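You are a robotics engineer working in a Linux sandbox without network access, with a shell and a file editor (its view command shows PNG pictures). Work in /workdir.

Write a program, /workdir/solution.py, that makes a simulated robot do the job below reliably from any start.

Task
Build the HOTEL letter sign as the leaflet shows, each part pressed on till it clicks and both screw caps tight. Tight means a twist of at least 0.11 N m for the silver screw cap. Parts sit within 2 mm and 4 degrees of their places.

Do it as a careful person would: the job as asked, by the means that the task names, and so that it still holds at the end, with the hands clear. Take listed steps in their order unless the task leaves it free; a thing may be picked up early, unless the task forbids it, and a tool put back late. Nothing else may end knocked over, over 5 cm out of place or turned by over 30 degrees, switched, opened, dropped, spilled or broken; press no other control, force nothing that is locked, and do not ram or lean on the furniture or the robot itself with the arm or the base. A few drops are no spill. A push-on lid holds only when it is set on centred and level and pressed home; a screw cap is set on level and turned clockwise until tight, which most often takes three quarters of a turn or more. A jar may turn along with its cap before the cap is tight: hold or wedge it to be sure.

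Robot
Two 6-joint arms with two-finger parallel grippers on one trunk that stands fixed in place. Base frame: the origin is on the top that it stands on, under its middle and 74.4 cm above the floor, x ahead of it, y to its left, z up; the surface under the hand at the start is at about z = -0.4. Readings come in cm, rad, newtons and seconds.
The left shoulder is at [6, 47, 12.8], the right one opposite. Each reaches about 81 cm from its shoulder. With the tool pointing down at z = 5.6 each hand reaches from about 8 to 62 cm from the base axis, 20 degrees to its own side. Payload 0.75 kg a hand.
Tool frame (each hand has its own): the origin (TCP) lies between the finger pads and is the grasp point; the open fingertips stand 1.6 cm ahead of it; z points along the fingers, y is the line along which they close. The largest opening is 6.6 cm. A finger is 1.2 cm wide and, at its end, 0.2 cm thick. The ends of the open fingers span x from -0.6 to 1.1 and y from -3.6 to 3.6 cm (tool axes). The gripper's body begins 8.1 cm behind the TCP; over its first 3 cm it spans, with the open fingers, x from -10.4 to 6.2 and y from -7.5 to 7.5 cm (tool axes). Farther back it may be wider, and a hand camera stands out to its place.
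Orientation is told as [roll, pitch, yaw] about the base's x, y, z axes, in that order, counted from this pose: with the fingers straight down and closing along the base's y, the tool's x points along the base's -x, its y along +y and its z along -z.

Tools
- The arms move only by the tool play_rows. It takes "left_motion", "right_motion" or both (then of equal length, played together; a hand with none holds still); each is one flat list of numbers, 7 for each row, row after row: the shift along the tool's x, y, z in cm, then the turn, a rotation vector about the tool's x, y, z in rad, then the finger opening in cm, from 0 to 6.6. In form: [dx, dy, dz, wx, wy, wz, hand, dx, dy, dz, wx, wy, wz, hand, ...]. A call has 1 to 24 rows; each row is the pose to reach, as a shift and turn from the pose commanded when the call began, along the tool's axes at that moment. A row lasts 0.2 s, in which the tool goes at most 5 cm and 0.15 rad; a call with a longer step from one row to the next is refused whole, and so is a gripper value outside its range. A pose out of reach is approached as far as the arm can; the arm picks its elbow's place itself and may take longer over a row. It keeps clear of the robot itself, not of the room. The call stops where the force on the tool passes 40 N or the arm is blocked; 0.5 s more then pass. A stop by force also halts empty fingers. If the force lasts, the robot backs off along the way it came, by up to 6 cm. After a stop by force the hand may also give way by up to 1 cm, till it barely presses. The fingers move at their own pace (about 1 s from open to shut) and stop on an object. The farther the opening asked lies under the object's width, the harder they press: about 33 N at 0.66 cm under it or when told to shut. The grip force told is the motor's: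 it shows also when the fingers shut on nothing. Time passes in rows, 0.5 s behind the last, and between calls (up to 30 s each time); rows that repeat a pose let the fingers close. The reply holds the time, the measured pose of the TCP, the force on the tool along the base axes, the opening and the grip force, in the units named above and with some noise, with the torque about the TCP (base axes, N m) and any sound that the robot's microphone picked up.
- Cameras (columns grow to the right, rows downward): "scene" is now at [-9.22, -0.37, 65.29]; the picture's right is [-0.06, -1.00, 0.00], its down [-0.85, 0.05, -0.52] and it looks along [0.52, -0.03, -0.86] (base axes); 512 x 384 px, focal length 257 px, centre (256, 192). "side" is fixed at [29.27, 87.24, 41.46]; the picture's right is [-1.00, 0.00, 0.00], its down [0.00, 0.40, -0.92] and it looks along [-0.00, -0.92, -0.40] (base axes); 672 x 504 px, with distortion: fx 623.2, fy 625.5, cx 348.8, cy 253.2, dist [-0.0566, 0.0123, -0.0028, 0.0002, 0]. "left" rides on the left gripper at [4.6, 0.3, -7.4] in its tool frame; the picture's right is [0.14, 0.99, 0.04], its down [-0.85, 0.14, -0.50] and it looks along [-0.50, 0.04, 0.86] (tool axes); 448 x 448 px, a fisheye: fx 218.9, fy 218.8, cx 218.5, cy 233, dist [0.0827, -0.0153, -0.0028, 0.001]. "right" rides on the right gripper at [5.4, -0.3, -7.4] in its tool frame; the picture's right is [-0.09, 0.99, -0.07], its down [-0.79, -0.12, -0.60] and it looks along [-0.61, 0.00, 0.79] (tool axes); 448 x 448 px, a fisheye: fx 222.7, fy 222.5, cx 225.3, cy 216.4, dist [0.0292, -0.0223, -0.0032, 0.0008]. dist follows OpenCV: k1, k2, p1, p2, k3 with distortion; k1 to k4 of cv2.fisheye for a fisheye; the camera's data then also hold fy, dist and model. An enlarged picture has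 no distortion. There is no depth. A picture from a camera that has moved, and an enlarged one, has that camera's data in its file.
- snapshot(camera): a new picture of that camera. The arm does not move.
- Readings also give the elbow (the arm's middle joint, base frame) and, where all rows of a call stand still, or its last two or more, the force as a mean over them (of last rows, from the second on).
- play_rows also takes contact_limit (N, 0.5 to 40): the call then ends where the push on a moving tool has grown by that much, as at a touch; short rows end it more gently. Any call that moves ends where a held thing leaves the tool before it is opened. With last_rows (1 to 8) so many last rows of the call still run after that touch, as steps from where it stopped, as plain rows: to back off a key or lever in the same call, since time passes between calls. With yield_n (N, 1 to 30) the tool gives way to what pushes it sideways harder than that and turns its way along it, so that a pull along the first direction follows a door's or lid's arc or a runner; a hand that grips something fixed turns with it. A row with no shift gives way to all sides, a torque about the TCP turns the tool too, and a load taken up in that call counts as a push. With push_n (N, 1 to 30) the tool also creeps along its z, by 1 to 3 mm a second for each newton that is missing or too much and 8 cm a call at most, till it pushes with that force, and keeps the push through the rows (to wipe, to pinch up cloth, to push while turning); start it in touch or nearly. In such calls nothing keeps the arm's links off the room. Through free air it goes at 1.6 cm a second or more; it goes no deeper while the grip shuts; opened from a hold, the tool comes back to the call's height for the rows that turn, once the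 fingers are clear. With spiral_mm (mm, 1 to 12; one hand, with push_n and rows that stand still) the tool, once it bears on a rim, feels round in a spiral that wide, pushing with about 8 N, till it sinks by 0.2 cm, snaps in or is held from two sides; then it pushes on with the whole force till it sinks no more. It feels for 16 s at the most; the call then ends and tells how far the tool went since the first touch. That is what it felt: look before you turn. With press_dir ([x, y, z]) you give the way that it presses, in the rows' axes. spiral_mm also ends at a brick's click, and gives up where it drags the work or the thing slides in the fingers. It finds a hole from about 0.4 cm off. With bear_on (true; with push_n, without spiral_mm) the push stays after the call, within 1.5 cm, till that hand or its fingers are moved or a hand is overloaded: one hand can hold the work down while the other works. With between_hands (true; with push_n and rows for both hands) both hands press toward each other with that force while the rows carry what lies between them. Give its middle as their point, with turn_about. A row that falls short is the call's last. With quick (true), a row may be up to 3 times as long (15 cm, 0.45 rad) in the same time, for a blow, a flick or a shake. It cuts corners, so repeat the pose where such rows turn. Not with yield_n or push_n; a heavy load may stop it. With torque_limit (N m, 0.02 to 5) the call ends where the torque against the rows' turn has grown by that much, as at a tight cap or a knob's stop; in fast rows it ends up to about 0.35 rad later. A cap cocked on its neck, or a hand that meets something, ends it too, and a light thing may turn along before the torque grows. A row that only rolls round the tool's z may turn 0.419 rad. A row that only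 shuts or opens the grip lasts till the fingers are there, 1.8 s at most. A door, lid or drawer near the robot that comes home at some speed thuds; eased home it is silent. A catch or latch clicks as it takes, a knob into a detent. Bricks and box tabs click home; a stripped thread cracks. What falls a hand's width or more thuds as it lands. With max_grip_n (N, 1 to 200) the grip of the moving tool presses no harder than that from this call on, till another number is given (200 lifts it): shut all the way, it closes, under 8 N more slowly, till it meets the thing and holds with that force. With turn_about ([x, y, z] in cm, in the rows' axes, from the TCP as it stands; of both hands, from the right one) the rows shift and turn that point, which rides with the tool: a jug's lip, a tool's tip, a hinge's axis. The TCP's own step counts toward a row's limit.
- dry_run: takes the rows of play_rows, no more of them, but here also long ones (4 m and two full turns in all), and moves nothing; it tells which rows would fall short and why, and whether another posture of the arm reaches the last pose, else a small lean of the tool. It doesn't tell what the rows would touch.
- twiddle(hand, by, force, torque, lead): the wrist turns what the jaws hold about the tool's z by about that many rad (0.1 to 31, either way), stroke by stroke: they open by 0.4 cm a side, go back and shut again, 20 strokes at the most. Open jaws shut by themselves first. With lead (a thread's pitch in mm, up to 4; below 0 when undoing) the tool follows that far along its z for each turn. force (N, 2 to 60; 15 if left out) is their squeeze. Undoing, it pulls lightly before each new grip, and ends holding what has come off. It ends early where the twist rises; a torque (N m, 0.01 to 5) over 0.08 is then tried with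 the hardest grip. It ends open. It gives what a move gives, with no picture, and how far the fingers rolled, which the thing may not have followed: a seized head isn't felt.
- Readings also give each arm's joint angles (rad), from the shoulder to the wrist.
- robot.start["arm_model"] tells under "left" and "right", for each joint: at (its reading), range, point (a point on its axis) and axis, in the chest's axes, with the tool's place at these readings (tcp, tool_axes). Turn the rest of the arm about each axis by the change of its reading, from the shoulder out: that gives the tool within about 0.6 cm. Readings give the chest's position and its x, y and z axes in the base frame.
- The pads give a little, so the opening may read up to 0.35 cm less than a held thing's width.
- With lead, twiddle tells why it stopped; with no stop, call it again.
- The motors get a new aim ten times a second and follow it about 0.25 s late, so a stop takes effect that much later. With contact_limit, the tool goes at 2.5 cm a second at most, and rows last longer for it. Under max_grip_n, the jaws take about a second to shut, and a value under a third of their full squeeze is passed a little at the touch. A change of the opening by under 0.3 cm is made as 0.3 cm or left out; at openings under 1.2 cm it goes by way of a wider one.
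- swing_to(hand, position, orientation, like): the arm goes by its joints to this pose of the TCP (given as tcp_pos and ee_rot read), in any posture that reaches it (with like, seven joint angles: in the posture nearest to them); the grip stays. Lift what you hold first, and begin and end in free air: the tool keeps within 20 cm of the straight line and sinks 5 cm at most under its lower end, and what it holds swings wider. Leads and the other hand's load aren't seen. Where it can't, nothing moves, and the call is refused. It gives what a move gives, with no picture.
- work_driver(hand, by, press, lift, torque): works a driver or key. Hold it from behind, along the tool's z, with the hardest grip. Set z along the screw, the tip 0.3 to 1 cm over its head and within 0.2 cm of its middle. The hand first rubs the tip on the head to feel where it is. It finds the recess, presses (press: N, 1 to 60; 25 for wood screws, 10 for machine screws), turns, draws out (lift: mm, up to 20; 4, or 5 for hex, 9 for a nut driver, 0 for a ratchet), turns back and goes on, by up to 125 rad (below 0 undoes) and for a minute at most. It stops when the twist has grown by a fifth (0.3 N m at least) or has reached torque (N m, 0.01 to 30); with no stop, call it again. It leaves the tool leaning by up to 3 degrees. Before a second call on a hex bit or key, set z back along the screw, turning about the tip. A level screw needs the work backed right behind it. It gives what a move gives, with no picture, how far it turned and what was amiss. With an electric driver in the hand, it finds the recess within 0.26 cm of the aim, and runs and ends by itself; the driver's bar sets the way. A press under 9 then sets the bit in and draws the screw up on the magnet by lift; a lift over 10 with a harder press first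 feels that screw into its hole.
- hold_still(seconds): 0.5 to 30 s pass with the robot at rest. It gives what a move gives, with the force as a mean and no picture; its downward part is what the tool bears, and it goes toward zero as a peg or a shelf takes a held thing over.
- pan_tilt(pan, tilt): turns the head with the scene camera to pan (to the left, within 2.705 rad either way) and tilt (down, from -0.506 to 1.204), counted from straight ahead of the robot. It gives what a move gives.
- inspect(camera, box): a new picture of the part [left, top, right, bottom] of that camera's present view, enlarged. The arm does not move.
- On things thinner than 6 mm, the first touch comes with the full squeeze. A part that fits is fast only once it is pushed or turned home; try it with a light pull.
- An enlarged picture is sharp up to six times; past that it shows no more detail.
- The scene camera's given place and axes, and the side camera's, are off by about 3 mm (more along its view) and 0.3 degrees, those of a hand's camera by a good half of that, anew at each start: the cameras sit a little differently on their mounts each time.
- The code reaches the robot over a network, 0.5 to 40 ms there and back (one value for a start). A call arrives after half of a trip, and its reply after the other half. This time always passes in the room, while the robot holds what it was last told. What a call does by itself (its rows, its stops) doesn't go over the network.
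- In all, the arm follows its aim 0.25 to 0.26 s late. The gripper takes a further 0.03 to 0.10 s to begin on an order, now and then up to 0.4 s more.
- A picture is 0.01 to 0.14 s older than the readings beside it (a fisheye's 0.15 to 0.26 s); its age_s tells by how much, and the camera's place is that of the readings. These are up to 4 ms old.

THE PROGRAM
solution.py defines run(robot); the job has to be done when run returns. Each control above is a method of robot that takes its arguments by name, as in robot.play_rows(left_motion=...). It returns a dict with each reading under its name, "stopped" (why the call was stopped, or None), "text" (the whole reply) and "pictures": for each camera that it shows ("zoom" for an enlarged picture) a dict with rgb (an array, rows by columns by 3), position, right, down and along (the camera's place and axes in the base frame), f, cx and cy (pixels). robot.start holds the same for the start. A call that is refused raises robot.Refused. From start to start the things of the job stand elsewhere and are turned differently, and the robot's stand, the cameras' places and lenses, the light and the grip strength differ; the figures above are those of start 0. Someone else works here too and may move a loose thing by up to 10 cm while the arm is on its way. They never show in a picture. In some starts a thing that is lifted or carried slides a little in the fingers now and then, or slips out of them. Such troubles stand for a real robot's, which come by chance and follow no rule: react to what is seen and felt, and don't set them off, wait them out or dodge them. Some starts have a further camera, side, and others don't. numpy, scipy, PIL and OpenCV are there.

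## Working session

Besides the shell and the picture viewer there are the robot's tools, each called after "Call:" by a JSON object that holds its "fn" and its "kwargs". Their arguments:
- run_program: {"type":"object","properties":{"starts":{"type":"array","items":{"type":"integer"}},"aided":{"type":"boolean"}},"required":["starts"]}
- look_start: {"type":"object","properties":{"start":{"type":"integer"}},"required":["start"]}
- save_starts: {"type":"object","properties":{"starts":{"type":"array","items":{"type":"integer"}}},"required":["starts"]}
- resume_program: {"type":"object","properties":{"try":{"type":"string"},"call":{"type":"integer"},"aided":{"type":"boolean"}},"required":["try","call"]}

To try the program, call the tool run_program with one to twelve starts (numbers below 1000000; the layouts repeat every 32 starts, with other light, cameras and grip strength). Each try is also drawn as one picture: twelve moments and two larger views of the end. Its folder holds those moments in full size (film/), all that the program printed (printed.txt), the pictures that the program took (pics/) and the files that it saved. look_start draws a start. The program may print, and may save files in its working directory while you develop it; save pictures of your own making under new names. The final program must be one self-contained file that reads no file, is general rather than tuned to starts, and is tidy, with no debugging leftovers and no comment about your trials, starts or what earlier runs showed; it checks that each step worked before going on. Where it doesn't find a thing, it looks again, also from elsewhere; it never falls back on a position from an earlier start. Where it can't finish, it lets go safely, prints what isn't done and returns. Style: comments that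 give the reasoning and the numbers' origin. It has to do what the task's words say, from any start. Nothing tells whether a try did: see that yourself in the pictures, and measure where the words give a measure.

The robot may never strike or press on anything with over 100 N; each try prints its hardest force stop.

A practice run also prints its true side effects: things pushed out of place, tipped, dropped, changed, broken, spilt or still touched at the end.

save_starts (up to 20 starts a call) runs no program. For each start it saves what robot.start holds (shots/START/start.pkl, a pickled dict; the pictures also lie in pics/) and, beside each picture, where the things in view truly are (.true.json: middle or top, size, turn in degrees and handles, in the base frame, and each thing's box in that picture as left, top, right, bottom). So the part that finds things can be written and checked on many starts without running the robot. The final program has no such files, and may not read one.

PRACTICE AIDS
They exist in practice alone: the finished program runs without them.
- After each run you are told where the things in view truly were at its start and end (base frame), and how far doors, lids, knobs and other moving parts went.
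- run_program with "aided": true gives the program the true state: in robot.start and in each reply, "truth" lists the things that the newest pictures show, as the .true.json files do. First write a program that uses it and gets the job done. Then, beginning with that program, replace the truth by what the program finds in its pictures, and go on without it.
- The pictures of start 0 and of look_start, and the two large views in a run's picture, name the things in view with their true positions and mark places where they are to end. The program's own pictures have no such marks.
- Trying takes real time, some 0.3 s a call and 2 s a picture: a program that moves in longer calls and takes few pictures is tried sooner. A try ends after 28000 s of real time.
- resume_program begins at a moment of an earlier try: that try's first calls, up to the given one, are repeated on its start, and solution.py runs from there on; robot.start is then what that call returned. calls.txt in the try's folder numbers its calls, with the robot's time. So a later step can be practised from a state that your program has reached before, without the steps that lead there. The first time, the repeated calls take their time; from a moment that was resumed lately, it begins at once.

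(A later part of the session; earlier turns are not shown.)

Call:
{"fn": "run_program", "kwargs": {"starts": [0,1,24]}}

```text
start 0: the program ran to its end; ended at 319 s after 203 calls; force stops 0; side effects: none; picture: runs/013_start0/film.png
truly, at the start (base frame, cm): grey light module middle [46.6, 34.3, 1.0], turned -18.0 degrees; grey light module middle [42.9, 20.0, 1.1], turned -127.0 degrees; grey light module middle [44.8, 12.8, 1.0], turned 153.0 degrees; grey light module middle [44.3, 6.9, 1.0], turned -95.0 degrees; grey light module middle [45.4, -1.7, 1.0], turned -111.0 degrees; white letter h block middle [38.3, -3.4, 1.7], turned 92.0 degrees; white letter o block middle [32.5, 23.4, 1.7], turned 166.0 degrees; white letter t block middle [37.3, 38.5, 0.8], turned -76.0 degrees; white letter e block middle [36.1, 5.5, 1.7], turned 102.0 degrees; white letter l block middle [36.2, 14.1, 1.7], turned -54.0 degrees; yellow letter h face middle [37.9, -42.2, 0.5], turned -175.0 degrees; yellow letter o face middle [38.3, -11.6, 0.9], turned -89.0 degrees; yellow letter t face middle [24.0, -34.4, 0.9], turned -59.0 degrees; yellow letter e face middle [28.6, -42.5, 0.5], turned 111.0 degrees; yellow letter l face middle [42.5, -21.4, 0.9], turned 94.0 degrees; red light bar middle [48.6, -16.6, 1.2], turned 91.0 degrees
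truly, at the end (base frame, cm): grey light module middle [46.6, 34.3, 1.0], turned -19.0 degrees; grey light module middle [42.9, 20.1, 1.1], turned -127.0 degrees; grey light module middle [44.8, 12.8, 1.0], turned 154.0 degrees; grey light module middle [44.3, 6.9, 1.0], turned -97.0 degrees; grey light module middle [45.4, -1.7, 1.0], turned -113.0 degrees; white letter h block middle [38.3, -3.3, 1.7], turned 92.0 degrees; white letter o block middle [32.5, 23.4, 1.7], turned 166.0 degrees; white letter t block middle [37.3, 38.5, 0.8], turned -76.0 degrees; white letter e block middle [36.1, 5.5, 1.7], turned 102.0 degrees; white letter l block middle [36.2, 14.1, 1.7], turned -54.0 degrees; yellow letter h face middle [37.9, -42.2, 0.5], turned -175.0 degrees; yellow letter o face middle [38.3, -11.6, 0.9], turned -89.0 degrees; yellow letter t face middle [24.0, -34.4, 0.9], turned -59.0 degrees; yellow letter e face middle [28.6, -42.5, 0.5], turned 111.0 degrees; yellow letter l face middle [42.5, -21.4, 0.9], turned 94.0 degrees; red light bar middle [19.8, -3.9, 2.1], turned -85.0 degrees

start 1: the program ran to its end; ended at 173 s after 140 calls; force stops 0; side effects: none; picture: runs/013_start1/film.png
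truly, at the start (base frame, cm): grey light module middle [50.1, 25.4, 1.0], turned 109.0 degrees; grey light module middle [41.7, 15.7, 1.0], turned -76.0 degrees; grey light module middle [46.6, 7.0, 1.0], turned -76.0 degrees; grey light module middle [47.0, 13.5, 1.0], turned -95.0 degrees; grey light module middle [49.9, -8.5, 1.0], turned -135.0 degrees; white letter h block middle [40.9, 2.6, 1.7], turned -53.0 degrees; white letter o block middle [41.4, -6.1, 1.7], turned -73.0 degrees; white letter t block middle [43.6, 30.6, 1.7], turned 82.0 degrees; white letter e block middle [37.0, 22.4, 1.7], turned 176.0 degrees; white letter l block middle [40.5, 9.2, 1.7], turned -95.0 degrees; yellow letter h face middle [38.0, -15.2, 0.9], turned 9.0 degrees; yellow letter o face middle [44.9, -39.7, 0.9], turned -69.0 degrees; yellow letter t face middle [42.3, -31.2, 0.9], turned 108.0 degrees; yellow letter e face middle [41.6, -24.4, 0.9], turned 102.0 degrees; yellow letter l face middle [25.5, -39.8, 0.9], turned -62.0 degrees; red light bar middle [51.2, -21.4, 1.0], turned -94.0 degrees
truly, at the end (base frame, cm): grey light module middle [50.1, 25.4, 1.0], turned 110.0 degrees; grey light module middle [41.7, 15.7, 1.0], turned -78.0 degrees; grey light module middle [46.6, 7.0, 1.0], turned -78.0 degrees; grey light module middle [47.0, 13.5, 1.0], turned -97.0 degrees; grey light module middle [49.9, -8.5, 1.0], turned -136.0 degrees; white letter h block middle [40.9, 2.6, 1.7], turned -53.0 degrees; white letter o block middle [41.4, -6.1, 1.7], turned -73.0 degrees; white letter t block middle [43.6, 30.6, 1.7], turned 82.0 degrees; white letter e block middle [37.0, 22.4, 1.7], turned 176.0 degrees; white letter l block middle [40.5, 9.2, 1.7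], turned -95.0 degrees; yellow letter h face middle [38.0, -15.2, 0.9], turned 9.0 degrees; yellow letter o face middle [44.9, -39.7, 0.9], turned -69.0 degrees; yellow letter t face middle [42.3, -31.2, 0.9], turned 108.0 degrees; yellow letter e face middle [41.6, -24.4, 0.9], turned 102.0 degrees; yellow letter l face middle [25.5, -39.8, 0.9], turned -62.0 degrees; red light bar middle [13.5, -18.7, 0.1], turned 100.0 degrees

start 24: the program ran to its end; ended at 151 s after 123 calls; force stops 0; side effects: none; picture: runs/013_start24/film.png
truly, at the start (base frame, cm): grey light module middle [51.0, 22.0, 0.6], turned -68.0 degrees; grey light module middle [51.1, 18.6, 0.6], turned 116.0 degrees; grey light module middle [49.0, 11.2, 0.6], turned -151.0 degrees; grey light module middle [51.7, 4.8, 0.6], turned 167.0 degrees; grey light module middle [51.1, -3.4, 0.6], turned 177.0 degrees; white letter h block middle [42.4, 20.2, 1.2], turned 95.0 degrees; white letter o block middle [36.6, 31.2, 1.2], turned -116.0 degrees; white letter t block middle [42.9, -5.0, 1.2], turned -77.0 degrees; white letter e block middle [44.3, 4.0, 1.2], turned -111.0 degrees; white letter l block middle [42.3, 12.3, 1.2], turned 103.0 degrees; yellow letter h face middle [46.8, -38.6, 0.4], turned 145.0 degrees; yellow letter o face middle [42.4, -13.1, 0.4], turned -105.0 degrees; yellow letter t face middle [44.9, -19.7, 0.4], turned 94.0 degrees; yellow letter e face middle [35.5, -43.4, 0.0], turned 89.0 degrees; yellow letter l face middle [32.6, -33.2, 0.4], turned -73.0 degrees; red light bar middle [51.8, -19.7, 0.5], turned 98.0 degrees
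truly, at the end (base frame, cm): grey light module middle [51.0, 22.0, 0.6], turned -68.0 degrees; grey light module middle [51.1, 18.6, 0.6], turned 116.0 degrees; grey light module middle [49.0, 11.2, 0.6], turned -151.0 degrees; grey light module middle [51.7, 4.8, 0.6], turned 167.0 degrees; grey light module middle [51.1, -3.4, 0.6], turned 177.0 degrees; white letter h block middle [42.4, 20.2, 1.2], turned 95.0 degrees; white letter o block middle [36.6, 31.2, 1.2], turned -116.0 degrees; white letter t block middle [42.9, -5.0, 1.2], turned -77.0 degrees; white letter e block middle [44.3, 4.0, 1.2], turned -111.0 degrees; white letter l block middle [42.3, 12.3, 1.2], turned 103.0 degrees; yellow letter h face middle [46.8, -38.6, 0.4], turned 145.0 degrees; yellow letter o face middle [42.4, -13.1, 0.4], turned -105.0 degrees; yellow letter t face middle [44.9, -19.7, 0.4], turned 94.0 degrees; yellow letter e face middle [35.5, -43.4, 0.0], turned 89.0 degrees; yellow letter l face middle [32.6, -33.2, 0.4], turned -73.0 degrees; red light bar middle [14.2, 24.9, -0.4], turned 101.0 degrees
```

```bash
cd /workdir; ./lg 013_start0 | head -32 | cut -c1-140; ./lg 013_start0 'MOVE|MISH'; ./lg 013_start1 | cut -c1-140; ./lg 013_start24 'MOVE|MISH|took|hold|part'; ls runs/013_start1/*.jpg | xargs -n1 basename | xargs
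```

```text
 6 #1 SURVEY missing [] scale .954 [23.95 -3.12 1.5]
 6 MOVE bar right [48.18 -16.46 1.28] -> [19.39 -3.52 1.87] seat lean 10 10 w 1.15 cost 2.1 wall 29
 29 calibrated right True #4 look .88/936 [-.61 .45 -.34]
 34 #5 look .90/718 [-.03 -.3 -.36] part .93 [.03 -.02 -0 -0 -0 -0] 
 45 #6 look .89/496 [.1 .04 0] took .94 w 1.04 miss [.12 .1 -.13]
 48 #7 look .93/298 [-.05 .12 -0] hold .93/99 [.07 -.01 -.11 -0 .01 -0] w 1.04
 51 #8 look .96/275 [.02 .03 -.1] hold .91/97 [.06 0 -.05 -0 0 -0] w 1.04
 59 lower [-.04 .13 .6 0 0 -0] [-.01 .17 .46 0 0 -0] [-.7 -3.7 11.2]
 64 push 0 [-.04 .69 .4 .01 0 -0] [19.27 -2.57 2.02] [-.9 2.3 10.3]
 66 #9 look .96/319 [.02 -.06 -0] hold .94/101 [.07 -.01 -.05 -0 -.03 -0] w 1.04
 71 lower [.03 .01 .61 .01 -0 0] [-.02 0 .46 -0 0 0] [-1.4 -5.9 11.2]
 75 push 0 [-.07 .19 .4 .01 .01 -0] [19.27 -3 1.97] [-2.3 -1.4 8.2]
 80 #10 look .95/278 [-.01 .06 -.01] hold .93/101 [.07 -0 -.07 -0 -.03 0] w 1.02
 85 lower [-.03 .07 .61 .01 -0 -0] [-.05 .05 .44 0 0 0] [-2.4 -3.8 9.7]
 89 push 0 [-.05 .23 .39 .01 .01 -0] [19.28 -2.9 1.89] [.0 1.1 9.4]
 92 #11 look .93/374 [.01 -.02 -.02] hold .97/110 [.11 0 -0 -0 -.04 -0] w 1.02
 96 lower [.03 .03 .53 0 -0 0] [-.02 .04 .4 -0 0 -0] [-1.0 -3.9 10.7]
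 101 push 0 [-.03 .26 .35 0 .01 0] [19.29 -2.77 1.85] [-2.5 -2.7 11.6]
 101 MISHAP the part doesn't go in
 109 #12 look .94/247 [-.02 .17 -.11] hold .96/110 [.11 .01 -.09 -0 -.05 .01] w 1.02
 114 lower [-.9 -2.2 8.1]
 122 #13 SURVEY missing [] scale .954 [23.9 -3.1 1.5]
 122 MOVE bar right [21.85 -6.3 2.33] -> [19.33 -3.5 1.87] seat lean 0 0 w 1.15 cost .1 wall 209
 130 #14 look .93/843 [-.1 -.04 .04] part .97 [-.05 -.02 0 -0 -0 -0] 
 137 #15 look .90/631 [-0 .05 -.07] took .94 w 1.02 miss [.08 -.02 -.11]
 138 #16 look .93/397 [.12 .03 -.06] hold .95/115 [.16 -.01 -.09 -.01 -.01 0] w 1.02
 141 #17 look .94/245 [-.05 .04 .05] hold .96/117 [.11 -0 -.1 -0 .01 -0] w 1.02
 150 lower [.08 .38 .61 .01 -0 -0] [.02 .24 .3 .01 -.01 -0] [-1.4 -5.0 6.0]
 154 push 0 [-.14 .2 .26 .01 -.01 -0] [19.45 -3.45 1.83] [.3 -1.6 5.0]
 157 #18 look .93/243 [-.12 -.04 -.01] hold .97/119 [.13 0 .01 -0 -.02 -.01] w 1.04
 161 lower [.04 -.01 .65 -0 -0 0] [.03 -.08 .39 0 -0 0] [-.8 -2.9 9.5]
 166 push 0 [.05 -.23 .35 0 -.01 -0] [19.22 -2.9 1.92] [-.8 -1.1 6.5]
 6 MOVE bar right [48.18 -16.46 1.28] -> [19.39 -3.52 1.87] seat lean 10 10 w 1.15 cost 2.1 wall 29
 101 MISHAP the part doesn't go in
 122 MOVE bar right [21.85 -6.3 2.33] -> [19.33 -3.5 1.87] seat lean 0 0 w 1.15 cost .1 wall 209
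 197 MISHAP the part doesn't go in
 213 MOVE bar left [21.88 -4.93 2.33] -> [19.44 -3.45 1.87] seat lean 0 0 w 1.15 cost .0 wall 372
 312 MISHAP the part doesn't go in
 5 #1 SURVEY missing [] scale .968 [27.74 -6.6 1.5]
 5 MOVE bar right [52.05 -21.22 1.04] -> [13.68 -14.66 .83] stage lean 21 49 w 1.76 cost 5.2 wall 25
 29 calibrated right True #4 look .91/1115 [-.09 0 -.05]
 33 #5 look .87/694 [-.07 -.22 -.04] part .81 [.04 -.25 -0 0 -0 0] 
 40 #6 look .88/387 [.2 .08 .07] took .83 w 1.62 miss [.01 .07 -.03]
 47 #7 look .90/598 [-.04 .15 .01] hold .95/221 [.18 .05 .24 -.07 -.03 -0] w 1.58
 54 MOVE bar right [13.6 -14.71 .43] -> [23.09 -6.7 1.88] seat lean 0 0 w 1.16 cost .1 wall 61
 61 #8 look .95/505 [-.1 .06 .12] part .95 [.24 -.15 -.22 -.24 1.55 .02] 
 61 #8 look .95/505 [-.1 .06 .12] took False w 6.60 miss [-1.97 -.01 6.66]
 61 MOVE bar right [13.85 -14.86 .21] -> [13.12 -19.38 .83] stage lean 21 49 w 1.76 cost 5.2 wall 67
 64 #9 look .94/411 [.15 -.01 .07] part .93 [-.05 .03 -.01 -0 -0 0] 
 71 #10 look .90/192 [-.14 -.02 -.1] took .76 w 1.65 miss [-.04 -.03 -.06]
 75 #11 look .89/449 [.05 -.1 -.08] hold .90/207 [.18 -.06 .3 .01 -.03 -0] w 1.58
 80 MOVE bar right [13.03 -19.4 .43] -> [23.09 -6.7 1.88] seat lean 0 0 w 1.16 cost .1 wall 83
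 83 #12 look .92/399 [.01 .04 .01] part .90 [.22 .02 -.22 -.32 1.54 -.02] 
 83 #12 look .92/399 [.01 .04 .01] took False w 6.60 miss [-2.07 -.59 5.96]
 83 MOVE bar right [13.25 -19.38 .21] -> [13.12 -19.38 .83] stage lean 21 49 w 1.76 cost 5.2 wall 88
 86 #13 look .89/253 [-.03 -.06 -.05] part .86 [-.03 .21 -.01 -0 -0 0] 
 93 #14 look .94/156 [-.1 -.03 -.01] took .79 w 1.62 miss [-.08 -.03 -.01]
 97 #15 look .89/462 [.04 -.05 -.02] hold .94/220 [.17 -.07 .29 .07 -.03 -0] w 1.58
 106 MOVE bar right [13.16 -19.4 .43] -> [23.09 -6.7 1.88] seat lean 0 0 w 1.16 cost .1 wall 105
 110 #16 look .92/396 [.02 .03 .01] part .90 [.12 .4 -.22 -.3 1.54 -.03] 
 110 #16 look .92/396 [.02 .03 .01] took False w 6.53 miss [-1.89 -.94 5.91]
 110 MOVE bar right [13.27 -18.99 .21] -> [13.12 -19.38 .83] stage lean 21 49 w 1.76 cost 5.2 wall 110
 113 #17 look .88/250 [0 -0 -.04] part .85 [.01 -.02 -0 0 -0 0] 
 120 MISHAP the fingers didn't get the part
 127 #19 SURVEY missing [] scale .968 [27.74 -6.61 1.5]
 127 MOVE bar right [12.8 -19.13 .21] -> [9.61 -19.04 .83] stage lean 21 49 w 1.76 cost 5.2 wall 128
 137 #20 look .92/626 [-.01 .02 .01] part .83 [-.01 .02 -0 -0 -0 0] 
 143 MISHAP the fingers didn't get the part
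 150 #22 SURVEY missing [] scale .968 [27.74 -6.61 1.5]
 150 MOVE bar right [13.5 -18.86 .22] -> [9.61 -19.04 .83] stage lean 21 49 w 1.76 cost 5.2 wall 151
 160 #23 look .92/663 [-.01 .03 .08] part .82 [-.01 .01 -.02 -0 -0 0] 
 167 MISHAP the fingers didn't get the part
 171 #25 SURVEY missing [] scale .968 [27.74 -6.6 1.5]
 5 MOVE bar right [52.08 -19.22 1.06] -> [33.82 -1.39 2.69] stage lean 21 49 w 1.70 cost 5.3 wall 29
 33 #5 look .95/541 [.06 .05 .21] part .82 [.06 -.06 -.02 -0 -0 -0] 
 46 MISHAP the fingers didn't get the part
 53 MOVE bar right [52.83 -19.02 1.04] -> [33.82 -1.39 2.67] stage lean 21 49 w 1.70 cost 5.3 wall 69
 64 #8 look .95/482 [-.04 -.05 .05] part .78 [.06 -.11 -0 -0 -0 -0] 
 74 #9 look .94/278 [.04 .01 -.02] took .84 w 1.55 miss [-.08 -.08 -.13]
 81 #10 look .97/144 [.16 -.1 .02] hold .94/199 [-.17 -.03 .24 .05 -.02 .01] w 1.55
 91 MOVE bar right [33.71 -1.27 2.28] -> [25.25 -4.34 1.85] seat lean 0 0 w 1.12 cost .1 wall 100
 94 #11 look .87/1038 [.02 -.03 -.04] part .00 [-.51 -.24 .02 -0 0 -.01] 
 94 MISHAP the part isn't where it was
 102 MOVE bar left [34.53 -1.26 2.04] -> [14.02 25.01 .87] stage lean 21 49 w 1.70 cost 5.2 wall 115
 123 #16 look .90/1056 [-.21 .14 -.11] part .95 [-.01 -.03 -0 0 0 -0] 
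 129 #17 look .88/830 [.02 .02 .01] took .96 w 1.61 miss [.04 .04 -.13]
 137 #18 look .90/197 [.3 .29 -.02] hold .85/189 [.26 -.04 .28 -.03 -.05 0] w 1.52
 140 MISHAP stopped in row 10 (left hand): the held thing left the tool; the commanded pose is now the measured one
001survey.jpg 005sight.jpg 007hold.jpg 008sight.jpg 009sight.jpg 011hold.jpg 012sight.jpg 013sight.jpg 015hold.jpg 016sight.jpg 017sight.jpg 018mishap.jpg 019survey.jpg 020sight.jpg 021mishap.jpg 022survey.jpg 023sight.jpg 024mishap.jpg 025survey.jpg
```

```bash
cd /workdir && ls && wc -l src/*.py x/*.py
```

```text
build.py
cal.pkl
cal2.pkl
cal3.pkl
crop
dev.py
ed.py
lg
mont.py
o1
o2
pics
plates.pkl
runs
shots
solution.py
src
start0
stats.py
t1.py
t10.py
t11.py
t12.py
t13.py
t14.py
t15.py
t2.py
t3.py
t4.py
t5.py
t6.py
t7.py
t8.py
t9.py
v
worlds.pkl
x
   146 src/a_geom.py
   298 src/b_shapes.py
   174 src/c_fit.py
   154 src/d_chain.py
   205 src/e_arm.py
   189 src/f_survey.py
   175 src/g_bench.py
   185 src/h_plan.py
   250 src/i_job.py
    53 x/devworld.py
    16 x/dith.py
    53 x/hooks.py
    56 x/place.py
    33 x/press.py
     7 x/r1.py
    16 x/r2.py
    11 x/slide.py
    32 x/track.py
  2053 total
```

```bash
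cd /workdir && cat src/a_geom.py src/b_shapes.py
```

```text
import collections
import copy
import functools
import itertools

import cv2
import numpy as np
from scipy.optimize import linear_sum_assignment

UP = np.array([0.0, 0.0, 1.0])


# --------------------------------------------------------------------------
# Poses (4 x 4 matrices; cm and rad throughout)
# --------------------------------------------------------------------------

def norm(v):
    return np.linalg.norm(v, axis=-1)


def unit(v):
    v = np.asarray(v, float)
    return v / np.maximum(norm(v), 1e-9)[..., None]


def ramp(value, zero, one):
    return np.clip((value - zero) / (one - zero), 0, 1)


def pose(shift=(0, 0, 0), turn=(0, 0, 0)):
    """The pose with that origin and that rotation vector (or matrix)."""
    T = np.eye(4)
    turn = np.asarray(turn, float)
    T[:3, :3] = turn if turn.ndim == 2 else cv2.Rodrigues(turn)[0]
    T[:3, 3] = shift
    return T


def flat(x, y, z, yaw):
    return pose((x, y, z), (0, 0, yaw))


def inv(T):
    return pose(-T[:3, :3].T @ T[:3, 3], T[:3, :3].T)


def apply(T, points):
    if T.ndim == 2:
        return np.asarray(points, float) @ T[:3, :3].T + T[:3, 3]
    return points @ T[:, :3, :3].transpose(0, 2, 1) + T[:, None, :3, 3]


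def turn_of(R):
    return cv2.Rodrigues(np.ascontiguousarray(R[:3, :3]))[0].ravel()


def yaw_of(T):
    return np.arctan2(T[1, 0], T[0, 0])


def tilt_of(T):
    return np.arccos(np.clip(T[2, 2], -1, 1))


def gap(A, B):
    """Shift and turn (in the outer frame's axes) that lead from A to B."""
    return np.r_[B[:3, 3] - A[:3, 3], turn_of(B[:3, :3] @ A[:3, :3].T)]


def moved(T, step):
    """The inverse of gap: moved(A, gap(A, B)) is B."""
    return pose(T[:3, 3] + step[:3], pose(turn=step[3:])[:3, :3] @ T[:3, :3])


def raised(T, height):
    return pose((0, 0, height)) @ T


def levelled(T):
    """T turned so that its axis nearest to the vertical is vertical."""
    k = np.argmax(abs(T[2, :3]))
    axis = np.cross(T[:3, k] * np.sign(T[2, k]), UP)
    return moved(T, np.r_[0, 0, 0, unit(axis) * np.arcsin(norm(axis))])


# --------------------------------------------------------------------------
# Pictures
# --------------------------------------------------------------------------

def edge_field(rgb, blur, least_contrast):
    """Edge directions as doubled-angle vectors, which cancel out in clutter."""
    smooth = cv2.GaussianBlur(rgb, (0, 0), 0.8)
    gx, gy = (cv2.Sobel(smooth, cv2.CV_32F, k, 1 - k, scale=0.125) for k in (1, 0))
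    xx, yy, xy = (gx * gx).sum(2), (gy * gy).sum(2), (gx * gy).sum(2)
    floor = (least_contrast * (smooth.mean(2) + 30)) ** 2
    field = np.dstack([yy - xx, -2 * xy]) / (xx + yy + floor)[..., None]
    return cv2.GaussianBlur(field, (0, 0), blur)


class View:
    """A picture with its lens and its camera's pose T."""

    def __init__(self, picture):
        self.rgb = np.asarray(picture["rgb"], np.float32)
        axes = np.array([picture[k] for k in ("right", "down", "along")], float).T
        self.T = pose(picture["position"], turn_of(axes))
        self.f = np.array([picture["f"], picture.get("fy", picture["f"])])
        # The cameras count from a pixel's corner, OpenCV from its middle.
        self.centre = np.array([picture["cx"], picture["cy"]]) - 0.5
        self.fisheye = picture["dist"] if picture.get("model") == "fisheye" else None
        self.usable = np.ones(self.rgb.shape[:2], np.uint8)

    def _bent(self, angle):
        k, a = self.fisheye, angle * angle
        return angle * (1 + a * (k[0] + a * (k[1] + a * (k[2] + a * k[3]))))

    def project(self, points):
        c = (points - self.T[:3, 3]) @ self.T[:3, :3]
        if self.fisheye is None:
            return c[..., :2] / np.maximum(c[..., 2:], 0.01) * self.f + self.centre
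        r = np.maximum(norm(c[..., :2]), 1e-9)
        angle = np.minimum(np.arctan2(r, c[..., 2]), 1.6)
        return c[..., :2] * (self._bent(angle) / r)[..., None] * self.f + self.centre

    def on_level(self, pixels, z):
        """Where the rays of a pinhole picture meet the height z."""
        p = (np.asarray(pixels, float) - self.centre) / self.f
        rays = np.concatenate([p, np.ones_like(p[..., :1])], -1) @ self.T[:3, :3].T
        return self.T[:3, 3] + rays * ((z - self.T[2, 3]) / rays[..., 2])[..., None]

    def sample(self, pixels, image=None):
        """Colours (or the values of another image) at pixel positions."""
        image = self.rgb if image is None else image
        spots = np.asarray(pixels, np.float32).reshape(-1, 2)
        # cv2.remap takes no side longer than 32767.
        grid = np.resize(spots, (len(spots) // 512 + 1, 512, 2))
        values = cv2.remap(image, grid, None, cv2.INTER_LINEAR)
        values = values.reshape((-1,) + image.shape[2:])[:len(spots)]
        return values.reshape(np.shape(pixels)[:-1] + image.shape[2:])

    def shows(self, pixels):
        return self.sample(pixels, self.usable) > 0

    def field(self):
        return edge_field(self.rgb, 1.5, 0.05) * self.usable[..., None]


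# --------------------------------------------------------------------------
# Shapes. The sizes are those of a kit of medium size, measured by fitting
# these outlines to close-up pictures. A kit is larger or smaller as a whole,
# by a factor that the program finds for itself.
# --------------------------------------------------------------------------

SIZE = dict(
    plate_x=23.5, plate_y=6.5, plate_z=1.1,        # half length, half width, thickness
    pitch=7.8, row_y=1.4, groove_y=-4.8,           # letter spacing; letter and bar lines
    play=0.03, slot_z=0.46, groove_z=0.46,         # the recesses' clearance and depths
    stud_x=21.75, stud_y=-4.6, stud_r=0.27, stud_z=0.86,
    letter_x=2.8, letter_y=4.0,                    # half width, half height
    stem=1.9, beam=1.7, e_beam=2.2,                # stroke widths; end of the E's middle beam
    o_outer=1.6, o_inner=0.35,                     # the O's corner radii
    block_z=2.2, face_z=1.0,
    peg_y=3.05, peg_r=0.3, peg_z=0.5,
    module_x=0.6, module_y=2.0, module_z=1.35,
    led_y=1.15, led_r=0.33, led_z=0.09, chip=0.23,
    bar_x=0.6, bar_y=9.0, bar_z=1.7, module_bevel=0.1, bar_bevel=0.18,
    cap_r=1.1, cap_z=1.5,
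    mat_x=38.89, mat_front=-8.83, mat_back=27.02, mat_z=0.85,
    leaflet_x=21.6, leaflet_y=27.4, leaflet_lean=0.52,
)
LETTERS = "HOTEL"
OUTER, INNER, SMOOTH, PRINTED = range(4)           # kinds of edges


def hull(bottom, top):
    """The six planes of the solid between two rectangles (x0, x1, y0, y1, z)."""
    a, b = np.array(bottom, float), np.array(top, float)
    lean = (b[:4] - a[:4]) / (b[4] - a[4])
    normals = unit([(-1, 0, lean[0]), (1, 0, -lean[1]), (0, -1, lean[2]), (0, 1, -lean[3]),
                    (0, 0, -1), (0, 0, 1)])
    through = [a[[0, 2, 4]], a[[1, 3, 4]]] * 2 + [a[[0, 2, 4]], b[[0, 2, 4]]]
    return np.c_[normals, -(normals * through).sum(1)]


def rectangle(x, y, hx, hy):
    return [(x - hx, y - hy), (x + hx, y - hy), (x + hx, y + hy), (x - hx, y + hy)]


def circle(x, y, r, n=16):
    return [(x + r * np.cos(a), y + r * np.sin(a)) for a in np.arange(n) * 2 * np.pi / n]


def rounded(hx, hy, r, n):
    return [(x + r * np.cos(a), y + r * np.sin(a))
            for k, (x, y) in enumerate(rectangle(0, 0, hx - r, hy - r))
            for a in (k + 2 + np.linspace(0, 1, n)) * np.pi / 2]


class Shape:
    """Points along a thing's edges (for pictures) and the solids that fill it."""

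    def __init__(self, step, bevel=0.0):
        self.step, self.bevel = step, bevel
        self.rows, self.hulls, self.corners = [], [], []

    def edge(self, a, b, normals, spans, kind):
        """An edge between two faces, given by their normals and their extent from it."""
        a, b = np.array(a, float), np.array(b, float)
        n = max(1, round(norm(b - a) / self.step))
        for u in (np.arange(n) + 0.5) / n:
            self.rows.append(np.r_[a + u * (b - a), (b - a) / n, np.ravel(normals),
                                   np.ravel(spans), kind])

    def wall(self, outline, z0, z1, foot=OUTER):
        """An upright wall; the material lies to the left of the outline."""
        p = np.c_[outline, np.zeros(len(outline))]
        along = np.roll(p, -1, 0) - p
        out = unit(np.cross(along, UP))
        height = UP * (z1 - z0)
        for i, a in enumerate(p + UP * z0):
            b = a + along[i]
            self.edge(a + height, b + height, (UP, out[i]), (-out[i], -height), OUTER)
            if foot == OUTER:
                self.edge(a, b, (-UP, out[i]), (-out[i], height), OUTER)
            elif foot == INNER:
                self.edge(a, b, (UP, out[i]), (out[i], height), INNER)
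            normals = (out[i - 1], out[i])
            if np.cross(*normals)[2] > 0:
                if np.dot(*normals) > 0.5:
                    self.edge(a, a + height, normals, unit((-along[i - 1], along[i])), SMOOTH)
                else:
                    self.edge(a, a + height, normals, (-along[i - 1], along[i]), OUTER)

    def mark(self, outline, z):
        p = np.c_[outline, np.full(len(outline), z)]
        for a, b in zip(p, np.roll(p, -1, 0)):
            out = unit(np.cross(b - a, UP))
            self.edge(a, b, (UP, UP), (-out, out), PRINTED)

    def box(self, x0, x1, y0, y1, z0, z1):
        self.hulls.append(hull((x0, x1, y0, y1, z0), (x0, x1, y0, y1, z1)))
        self.corners += itertools.product((x0, x1), (y0, y1), (z0, z1))
        return self

    def done(self, scale=1.0):
        rows = np.reshape(self.rows, (-1, 19))
        self.points, self.tangents = rows[:, :3] * scale, rows[:, 3:6] * scale
        self.normals = rows[:, 6:12].reshape(-1, 2, 3)
        self.spans = rows[:, 12:18].reshape(-1, 2, 3) * scale
        self.kinds = rows[:, 18]
        self.hulls = np.reshape(self.hulls, (-1, 6, 4)) * [1, 1, 1, scale]
        self.corners = np.array(self.corners) * scale
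        self.radius = norm(self.corners).max()
        self.half = abs(self.points).max(0, initial=0)
        # Points well inside: from any side, a picture shows the thing's colour there.
        tries = np.random.default_rng(0).uniform(-1, 1, (600, 3)) * self.half
        self.core = tries[self.distance(tries) < -0.3][:30]
        return self

    def distance(self, points):
        """A lower bound of the points' distance from the solid, negative inside."""
        return (self._along_normals(points) + self.hulls[..., 3]).max(-1).min(-1)

    def _along_normals(self, vectors):
        return np.tensordot(vectors, self.hulls[..., :3], (-1, -1))

    def entry(self, starts, rays):
        """After which share of its length each ray enters the solid; 1 if it doesn't."""
        rate = self._along_normals(rays) + 1e-12
        crossing = -(self._along_normals(starts) + self.hulls[..., 3]) / rate
        enter = np.where(rate < 0, crossing, 0).max(-1)
        leave = np.where(rate > 0, crossing, 1).min(-1)
        return np.where(enter < leave, enter, 1).min(-1)


def letter_strokes(letter):
    """A letter's outlines, the rectangles that cover it, and its pegs' places."""
    x, y, stem, beam = (SIZE[k] for k in ("letter_x", "letter_y", "stem", "beam"))
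    a, b, c, t, e = x - stem, y - beam, beam / 2, stem / 2, SIZE["e_beam"]
    px, py = x - t, SIZE["peg_y"]
    left, right, top, bottom = (-x, -a, -y, y), (a, x, -y, y), (-x, x, b, y), (-x, x, -y, -b)
    if letter == "H":
        return ([[(-x, -y), (-a, -y), (-a, -c), (a, -c), (a, -y), (x, -y), (x, y), (a, y),
                  (a, c), (-a, c), (-a, y), (-x, y)]],
                [left, right, (-x, x, -c, c)], [(-px, py), (px, -py)])
    if letter == "O":
        cut = SIZE["o_outer"] / 2
        return ([rounded(x, y, SIZE["o_outer"], 7), rounded(a, b, SIZE["o_inner"], 3)[::-1]],
                [(-x, -a, cut - y, y - cut), (a, x, cut - y, y - cut),
                 (cut - x, x - cut, b, y), (cut - x, x - cut, -y, -b)], [(0, y - c), (0, c - y)])
    if letter == "T":
        return ([[(-t, -y), (t, -y), (t, b), (x, b), (x, y), (-x, y), (-x, b), (-t, b)]],
                [(-t, t, -y, y), top], [(0, py), (0, -py)])
    if letter == "E":
        return ([[(-x, -y), (x, -y), (x, -b), (-a, -b), (-a, -c), (e, -c), (e, c), (-a, c),
                  (-a, b), (x, b), (x, y), (-x, y)]],
                [left, top, bottom, (-x, e, -c, c)], [(-px, py), (-px, -py)])
    return ([[(-x, -y), (x, -y), (x, -b), (-a, -b), (-a, y), (-x, y)]],
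            [left, bottom], [(-px, py), (px, c - y)])


def letter_shape(letter, kind):
    shape, z = Shape(0.2), SIZE[kind + "_z"] / 2
    outlines, strokes, pegs = letter_strokes(letter)
    for outline in outlines:
        shape.wall(outline, -z, z)
    for stroke in strokes:
        shape.box(*stroke, -z, z)
    r = SIZE["peg_r"]
    for x, y in pegs if kind == "block" else ():
        shape.box(x - r, x + r, y - r, y + r, z, z + SIZE["peg_z"])
    return shape


def brick_shape(kind):
    x, y, z = SIZE[kind + "_x"], SIZE[kind + "_y"], SIZE[kind + "_z"] / 2
    shape = Shape(0.12 if kind == "module" else 0.2, SIZE[kind + "_bevel"])
    shape.wall(rectangle(0, 0, x, y), -z, z)
    shape.box(-x, x, -y, y, -z, z)
    if kind == "module":
        shape.mark(rectangle(0, 0, SIZE["chip"], SIZE["chip"]), z)
        for side in (-1, 1):
            shape.mark(circle(0, side * SIZE["led_y"], SIZE["led_r"]), z + SIZE["led_z"] / 2)
    return shape


def cap_shape():
    shape, r, z = Shape(0.12), SIZE["cap_r"], SIZE["cap_z"] / 2
    shape.wall(circle(0, 0, r, 48), -z, z)
    for a in np.radians((15, 35, 55, 75)):
        shape.box(-r * np.cos(a), r * np.cos(a), -r * np.sin(a), r * np.sin(a), -z, z)
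    return shape


def slot_x(i):
    """A module sits under its letter's left stem, or under the T's only one."""
    stem = 0 if LETTERS[i] == "T" else SIZE["stem"] / 2 - SIZE["letter_x"]
    return (i - 2) * SIZE["pitch"] + stem


def plate_shape():
    """The plate: origin in the middle of its top, x as one reads, y up the letters."""
    s, shape = SIZE, Shape(0.2)
    x, y, z = s["plate_x"], s["plate_y"], s["plate_z"]
    shape.wall(rectangle(0, 0, x, y), -z, 0)
    slots = [rectangle(slot_x(i), s["row_y"], s["module_x"] + s["play"], s["module_y"] + s["play"])
             for i in range(5)]
    groove = [rectangle(0, s["groove_y"], s["bar_y"] + s["play"], s["bar_x"] + s["play"])]
    y0 = -y
    for recesses, depth in ((groove, s["groove_z"]), (slots, s["slot_z"])):
        x0, low, high = -x, recesses[0][0][1], recesses[0][2][1]
        shape.box(-x, x, y0, low, -z, 0)
        for recess in recesses:
            shape.wall(recess[::-1], -depth, 0, foot=INNER)
            shape.box(x0, recess[0][0], low, high, -z, 0)
            x0 = recess[1][0]
        shape.box(x0, x, low, high, -z, 0)
        y0 = high
    shape.box(-x, x, y0, y, -z, 0)
    for side in (-1, 1):
        x, y, r = side * s["stud_x"], s["stud_y"], s["stud_r"]
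        shape.wall(circle(x, y, r, 12), 0, s["stud_z"])
        shape.box(x - r * 0.7, x + r * 0.7, y - r * 0.7, y + r * 0.7, 0, s["stud_z"])
    return shape


def mat_shape():
    """The wooden mat with the plate's four corner stops, in the plate's frame."""
    s, shape = SIZE, Shape(0.3)
    x, front, back, top = s["mat_x"], s["mat_front"], s["mat_back"], -s["plate_z"]
    shape.wall([(-x, front), (x, front), (x, back), (-x, back)], top - s["mat_z"], top)
    shape.box(-x, x, front, back, top - s["mat_z"], top)
    for x, y in rectangle(0, 0, s["plate_x"] - 0.6, s["plate_y"] - 0.6):
        shape.box(x - 1.7, x + 1.7, y - 1.7, y + 1.7, top, -0.3)
    return shape


def kit_shapes(scale):
    shapes = {("plate", ""): plate_shape(), ("mat", ""): mat_shape(), ("cap", ""): cap_shape(),
              ("module", ""): brick_shape("module"), ("bar", ""): brick_shape("bar")}
    for kind, letter in itertools.product(("block", "face"), LETTERS):
        shapes[kind, letter] = letter_shape(letter, kind)
    return {key: shape.done(scale) for key, shape in shapes.items()}


class Body:
    """A shape at a pose."""

    def __init__(self, shape, T, kind="", letter=""):
        self.shape, self.T, self.kind, self.letter = shape, T, kind, letter
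        # For a module's four long faces, from the top on: LEDs seen (1) or none (-1).
        self.leds = np.zeros(4)

    def at(self, T):
        twin = copy.copy(self)
        twin.T = T
        return twin

    def points(self):
        return apply(self.T, self.shape.points)

    def distance(self, points):
        return self.shape.distance(apply(inv(self.T), points))

    def entry(self, starts, rays):
        return self.shape.entry(apply(inv(self.T), starts), rays @ self.T[:3, :3])


class Relief:
    """The height of the bench and of what stands on it, on a grid."""

    CELL, CORNER, CELLS = 0.125, np.array([-10, -70]), np.array([680, 1120])

    def __init__(self, heights, bodies):
        self.heights = np.array(np.broadcast_to(heights, self.CELLS), np.float32)
        self.widened = {0: self.heights}
        for body in bodies:
            xs, ys = self._cells(apply(body.T, body.shape.corners))
            for x in range(xs.min(), xs.max() + 1, 20):
                patch = np.s_[x:min(x + 20, xs.max() + 1), ys.min():ys.max() + 1]
                tops = 40 - 50 * body.entry(self.points(40, patch), -50 * UP)
                self.heights[patch] = np.maximum(self.heights[patch], tops)

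    @classmethod
    def points(cls, z, patch=np.s_[:680, :1120]):
        x, y = np.mgrid[patch] * cls.CELL + cls.CORNER[:, None, None]
        return np.dstack([x, y, np.full_like(x, z)])

    def _cells(self, points):
        return tuple(np.clip(((points[..., k] - self.CORNER[k]) / self.CELL + 0.5).astype(int),
                             0, self.CELLS[k] - 1) for k in (0, 1))

    def under(self, points, margin=0):
        """The greatest height within the margin of each point."""
        if margin not in self.widened:
            n = round(margin / self.CELL)
            disc = np.uint8(np.hypot(*np.mgrid[-n:n + 1, -n:n + 1]) < n + 0.3)
            self.widened[margin] = cv2.dilate(self.heights, disc)
        return self.widened[margin][self._cells(points)]

    def headroom(self, points, margin=0):
        """How far a set of points (or each of many sets) stays above it all."""
        return (points[..., 2] - self.under(points, margin)).min(-1)
```

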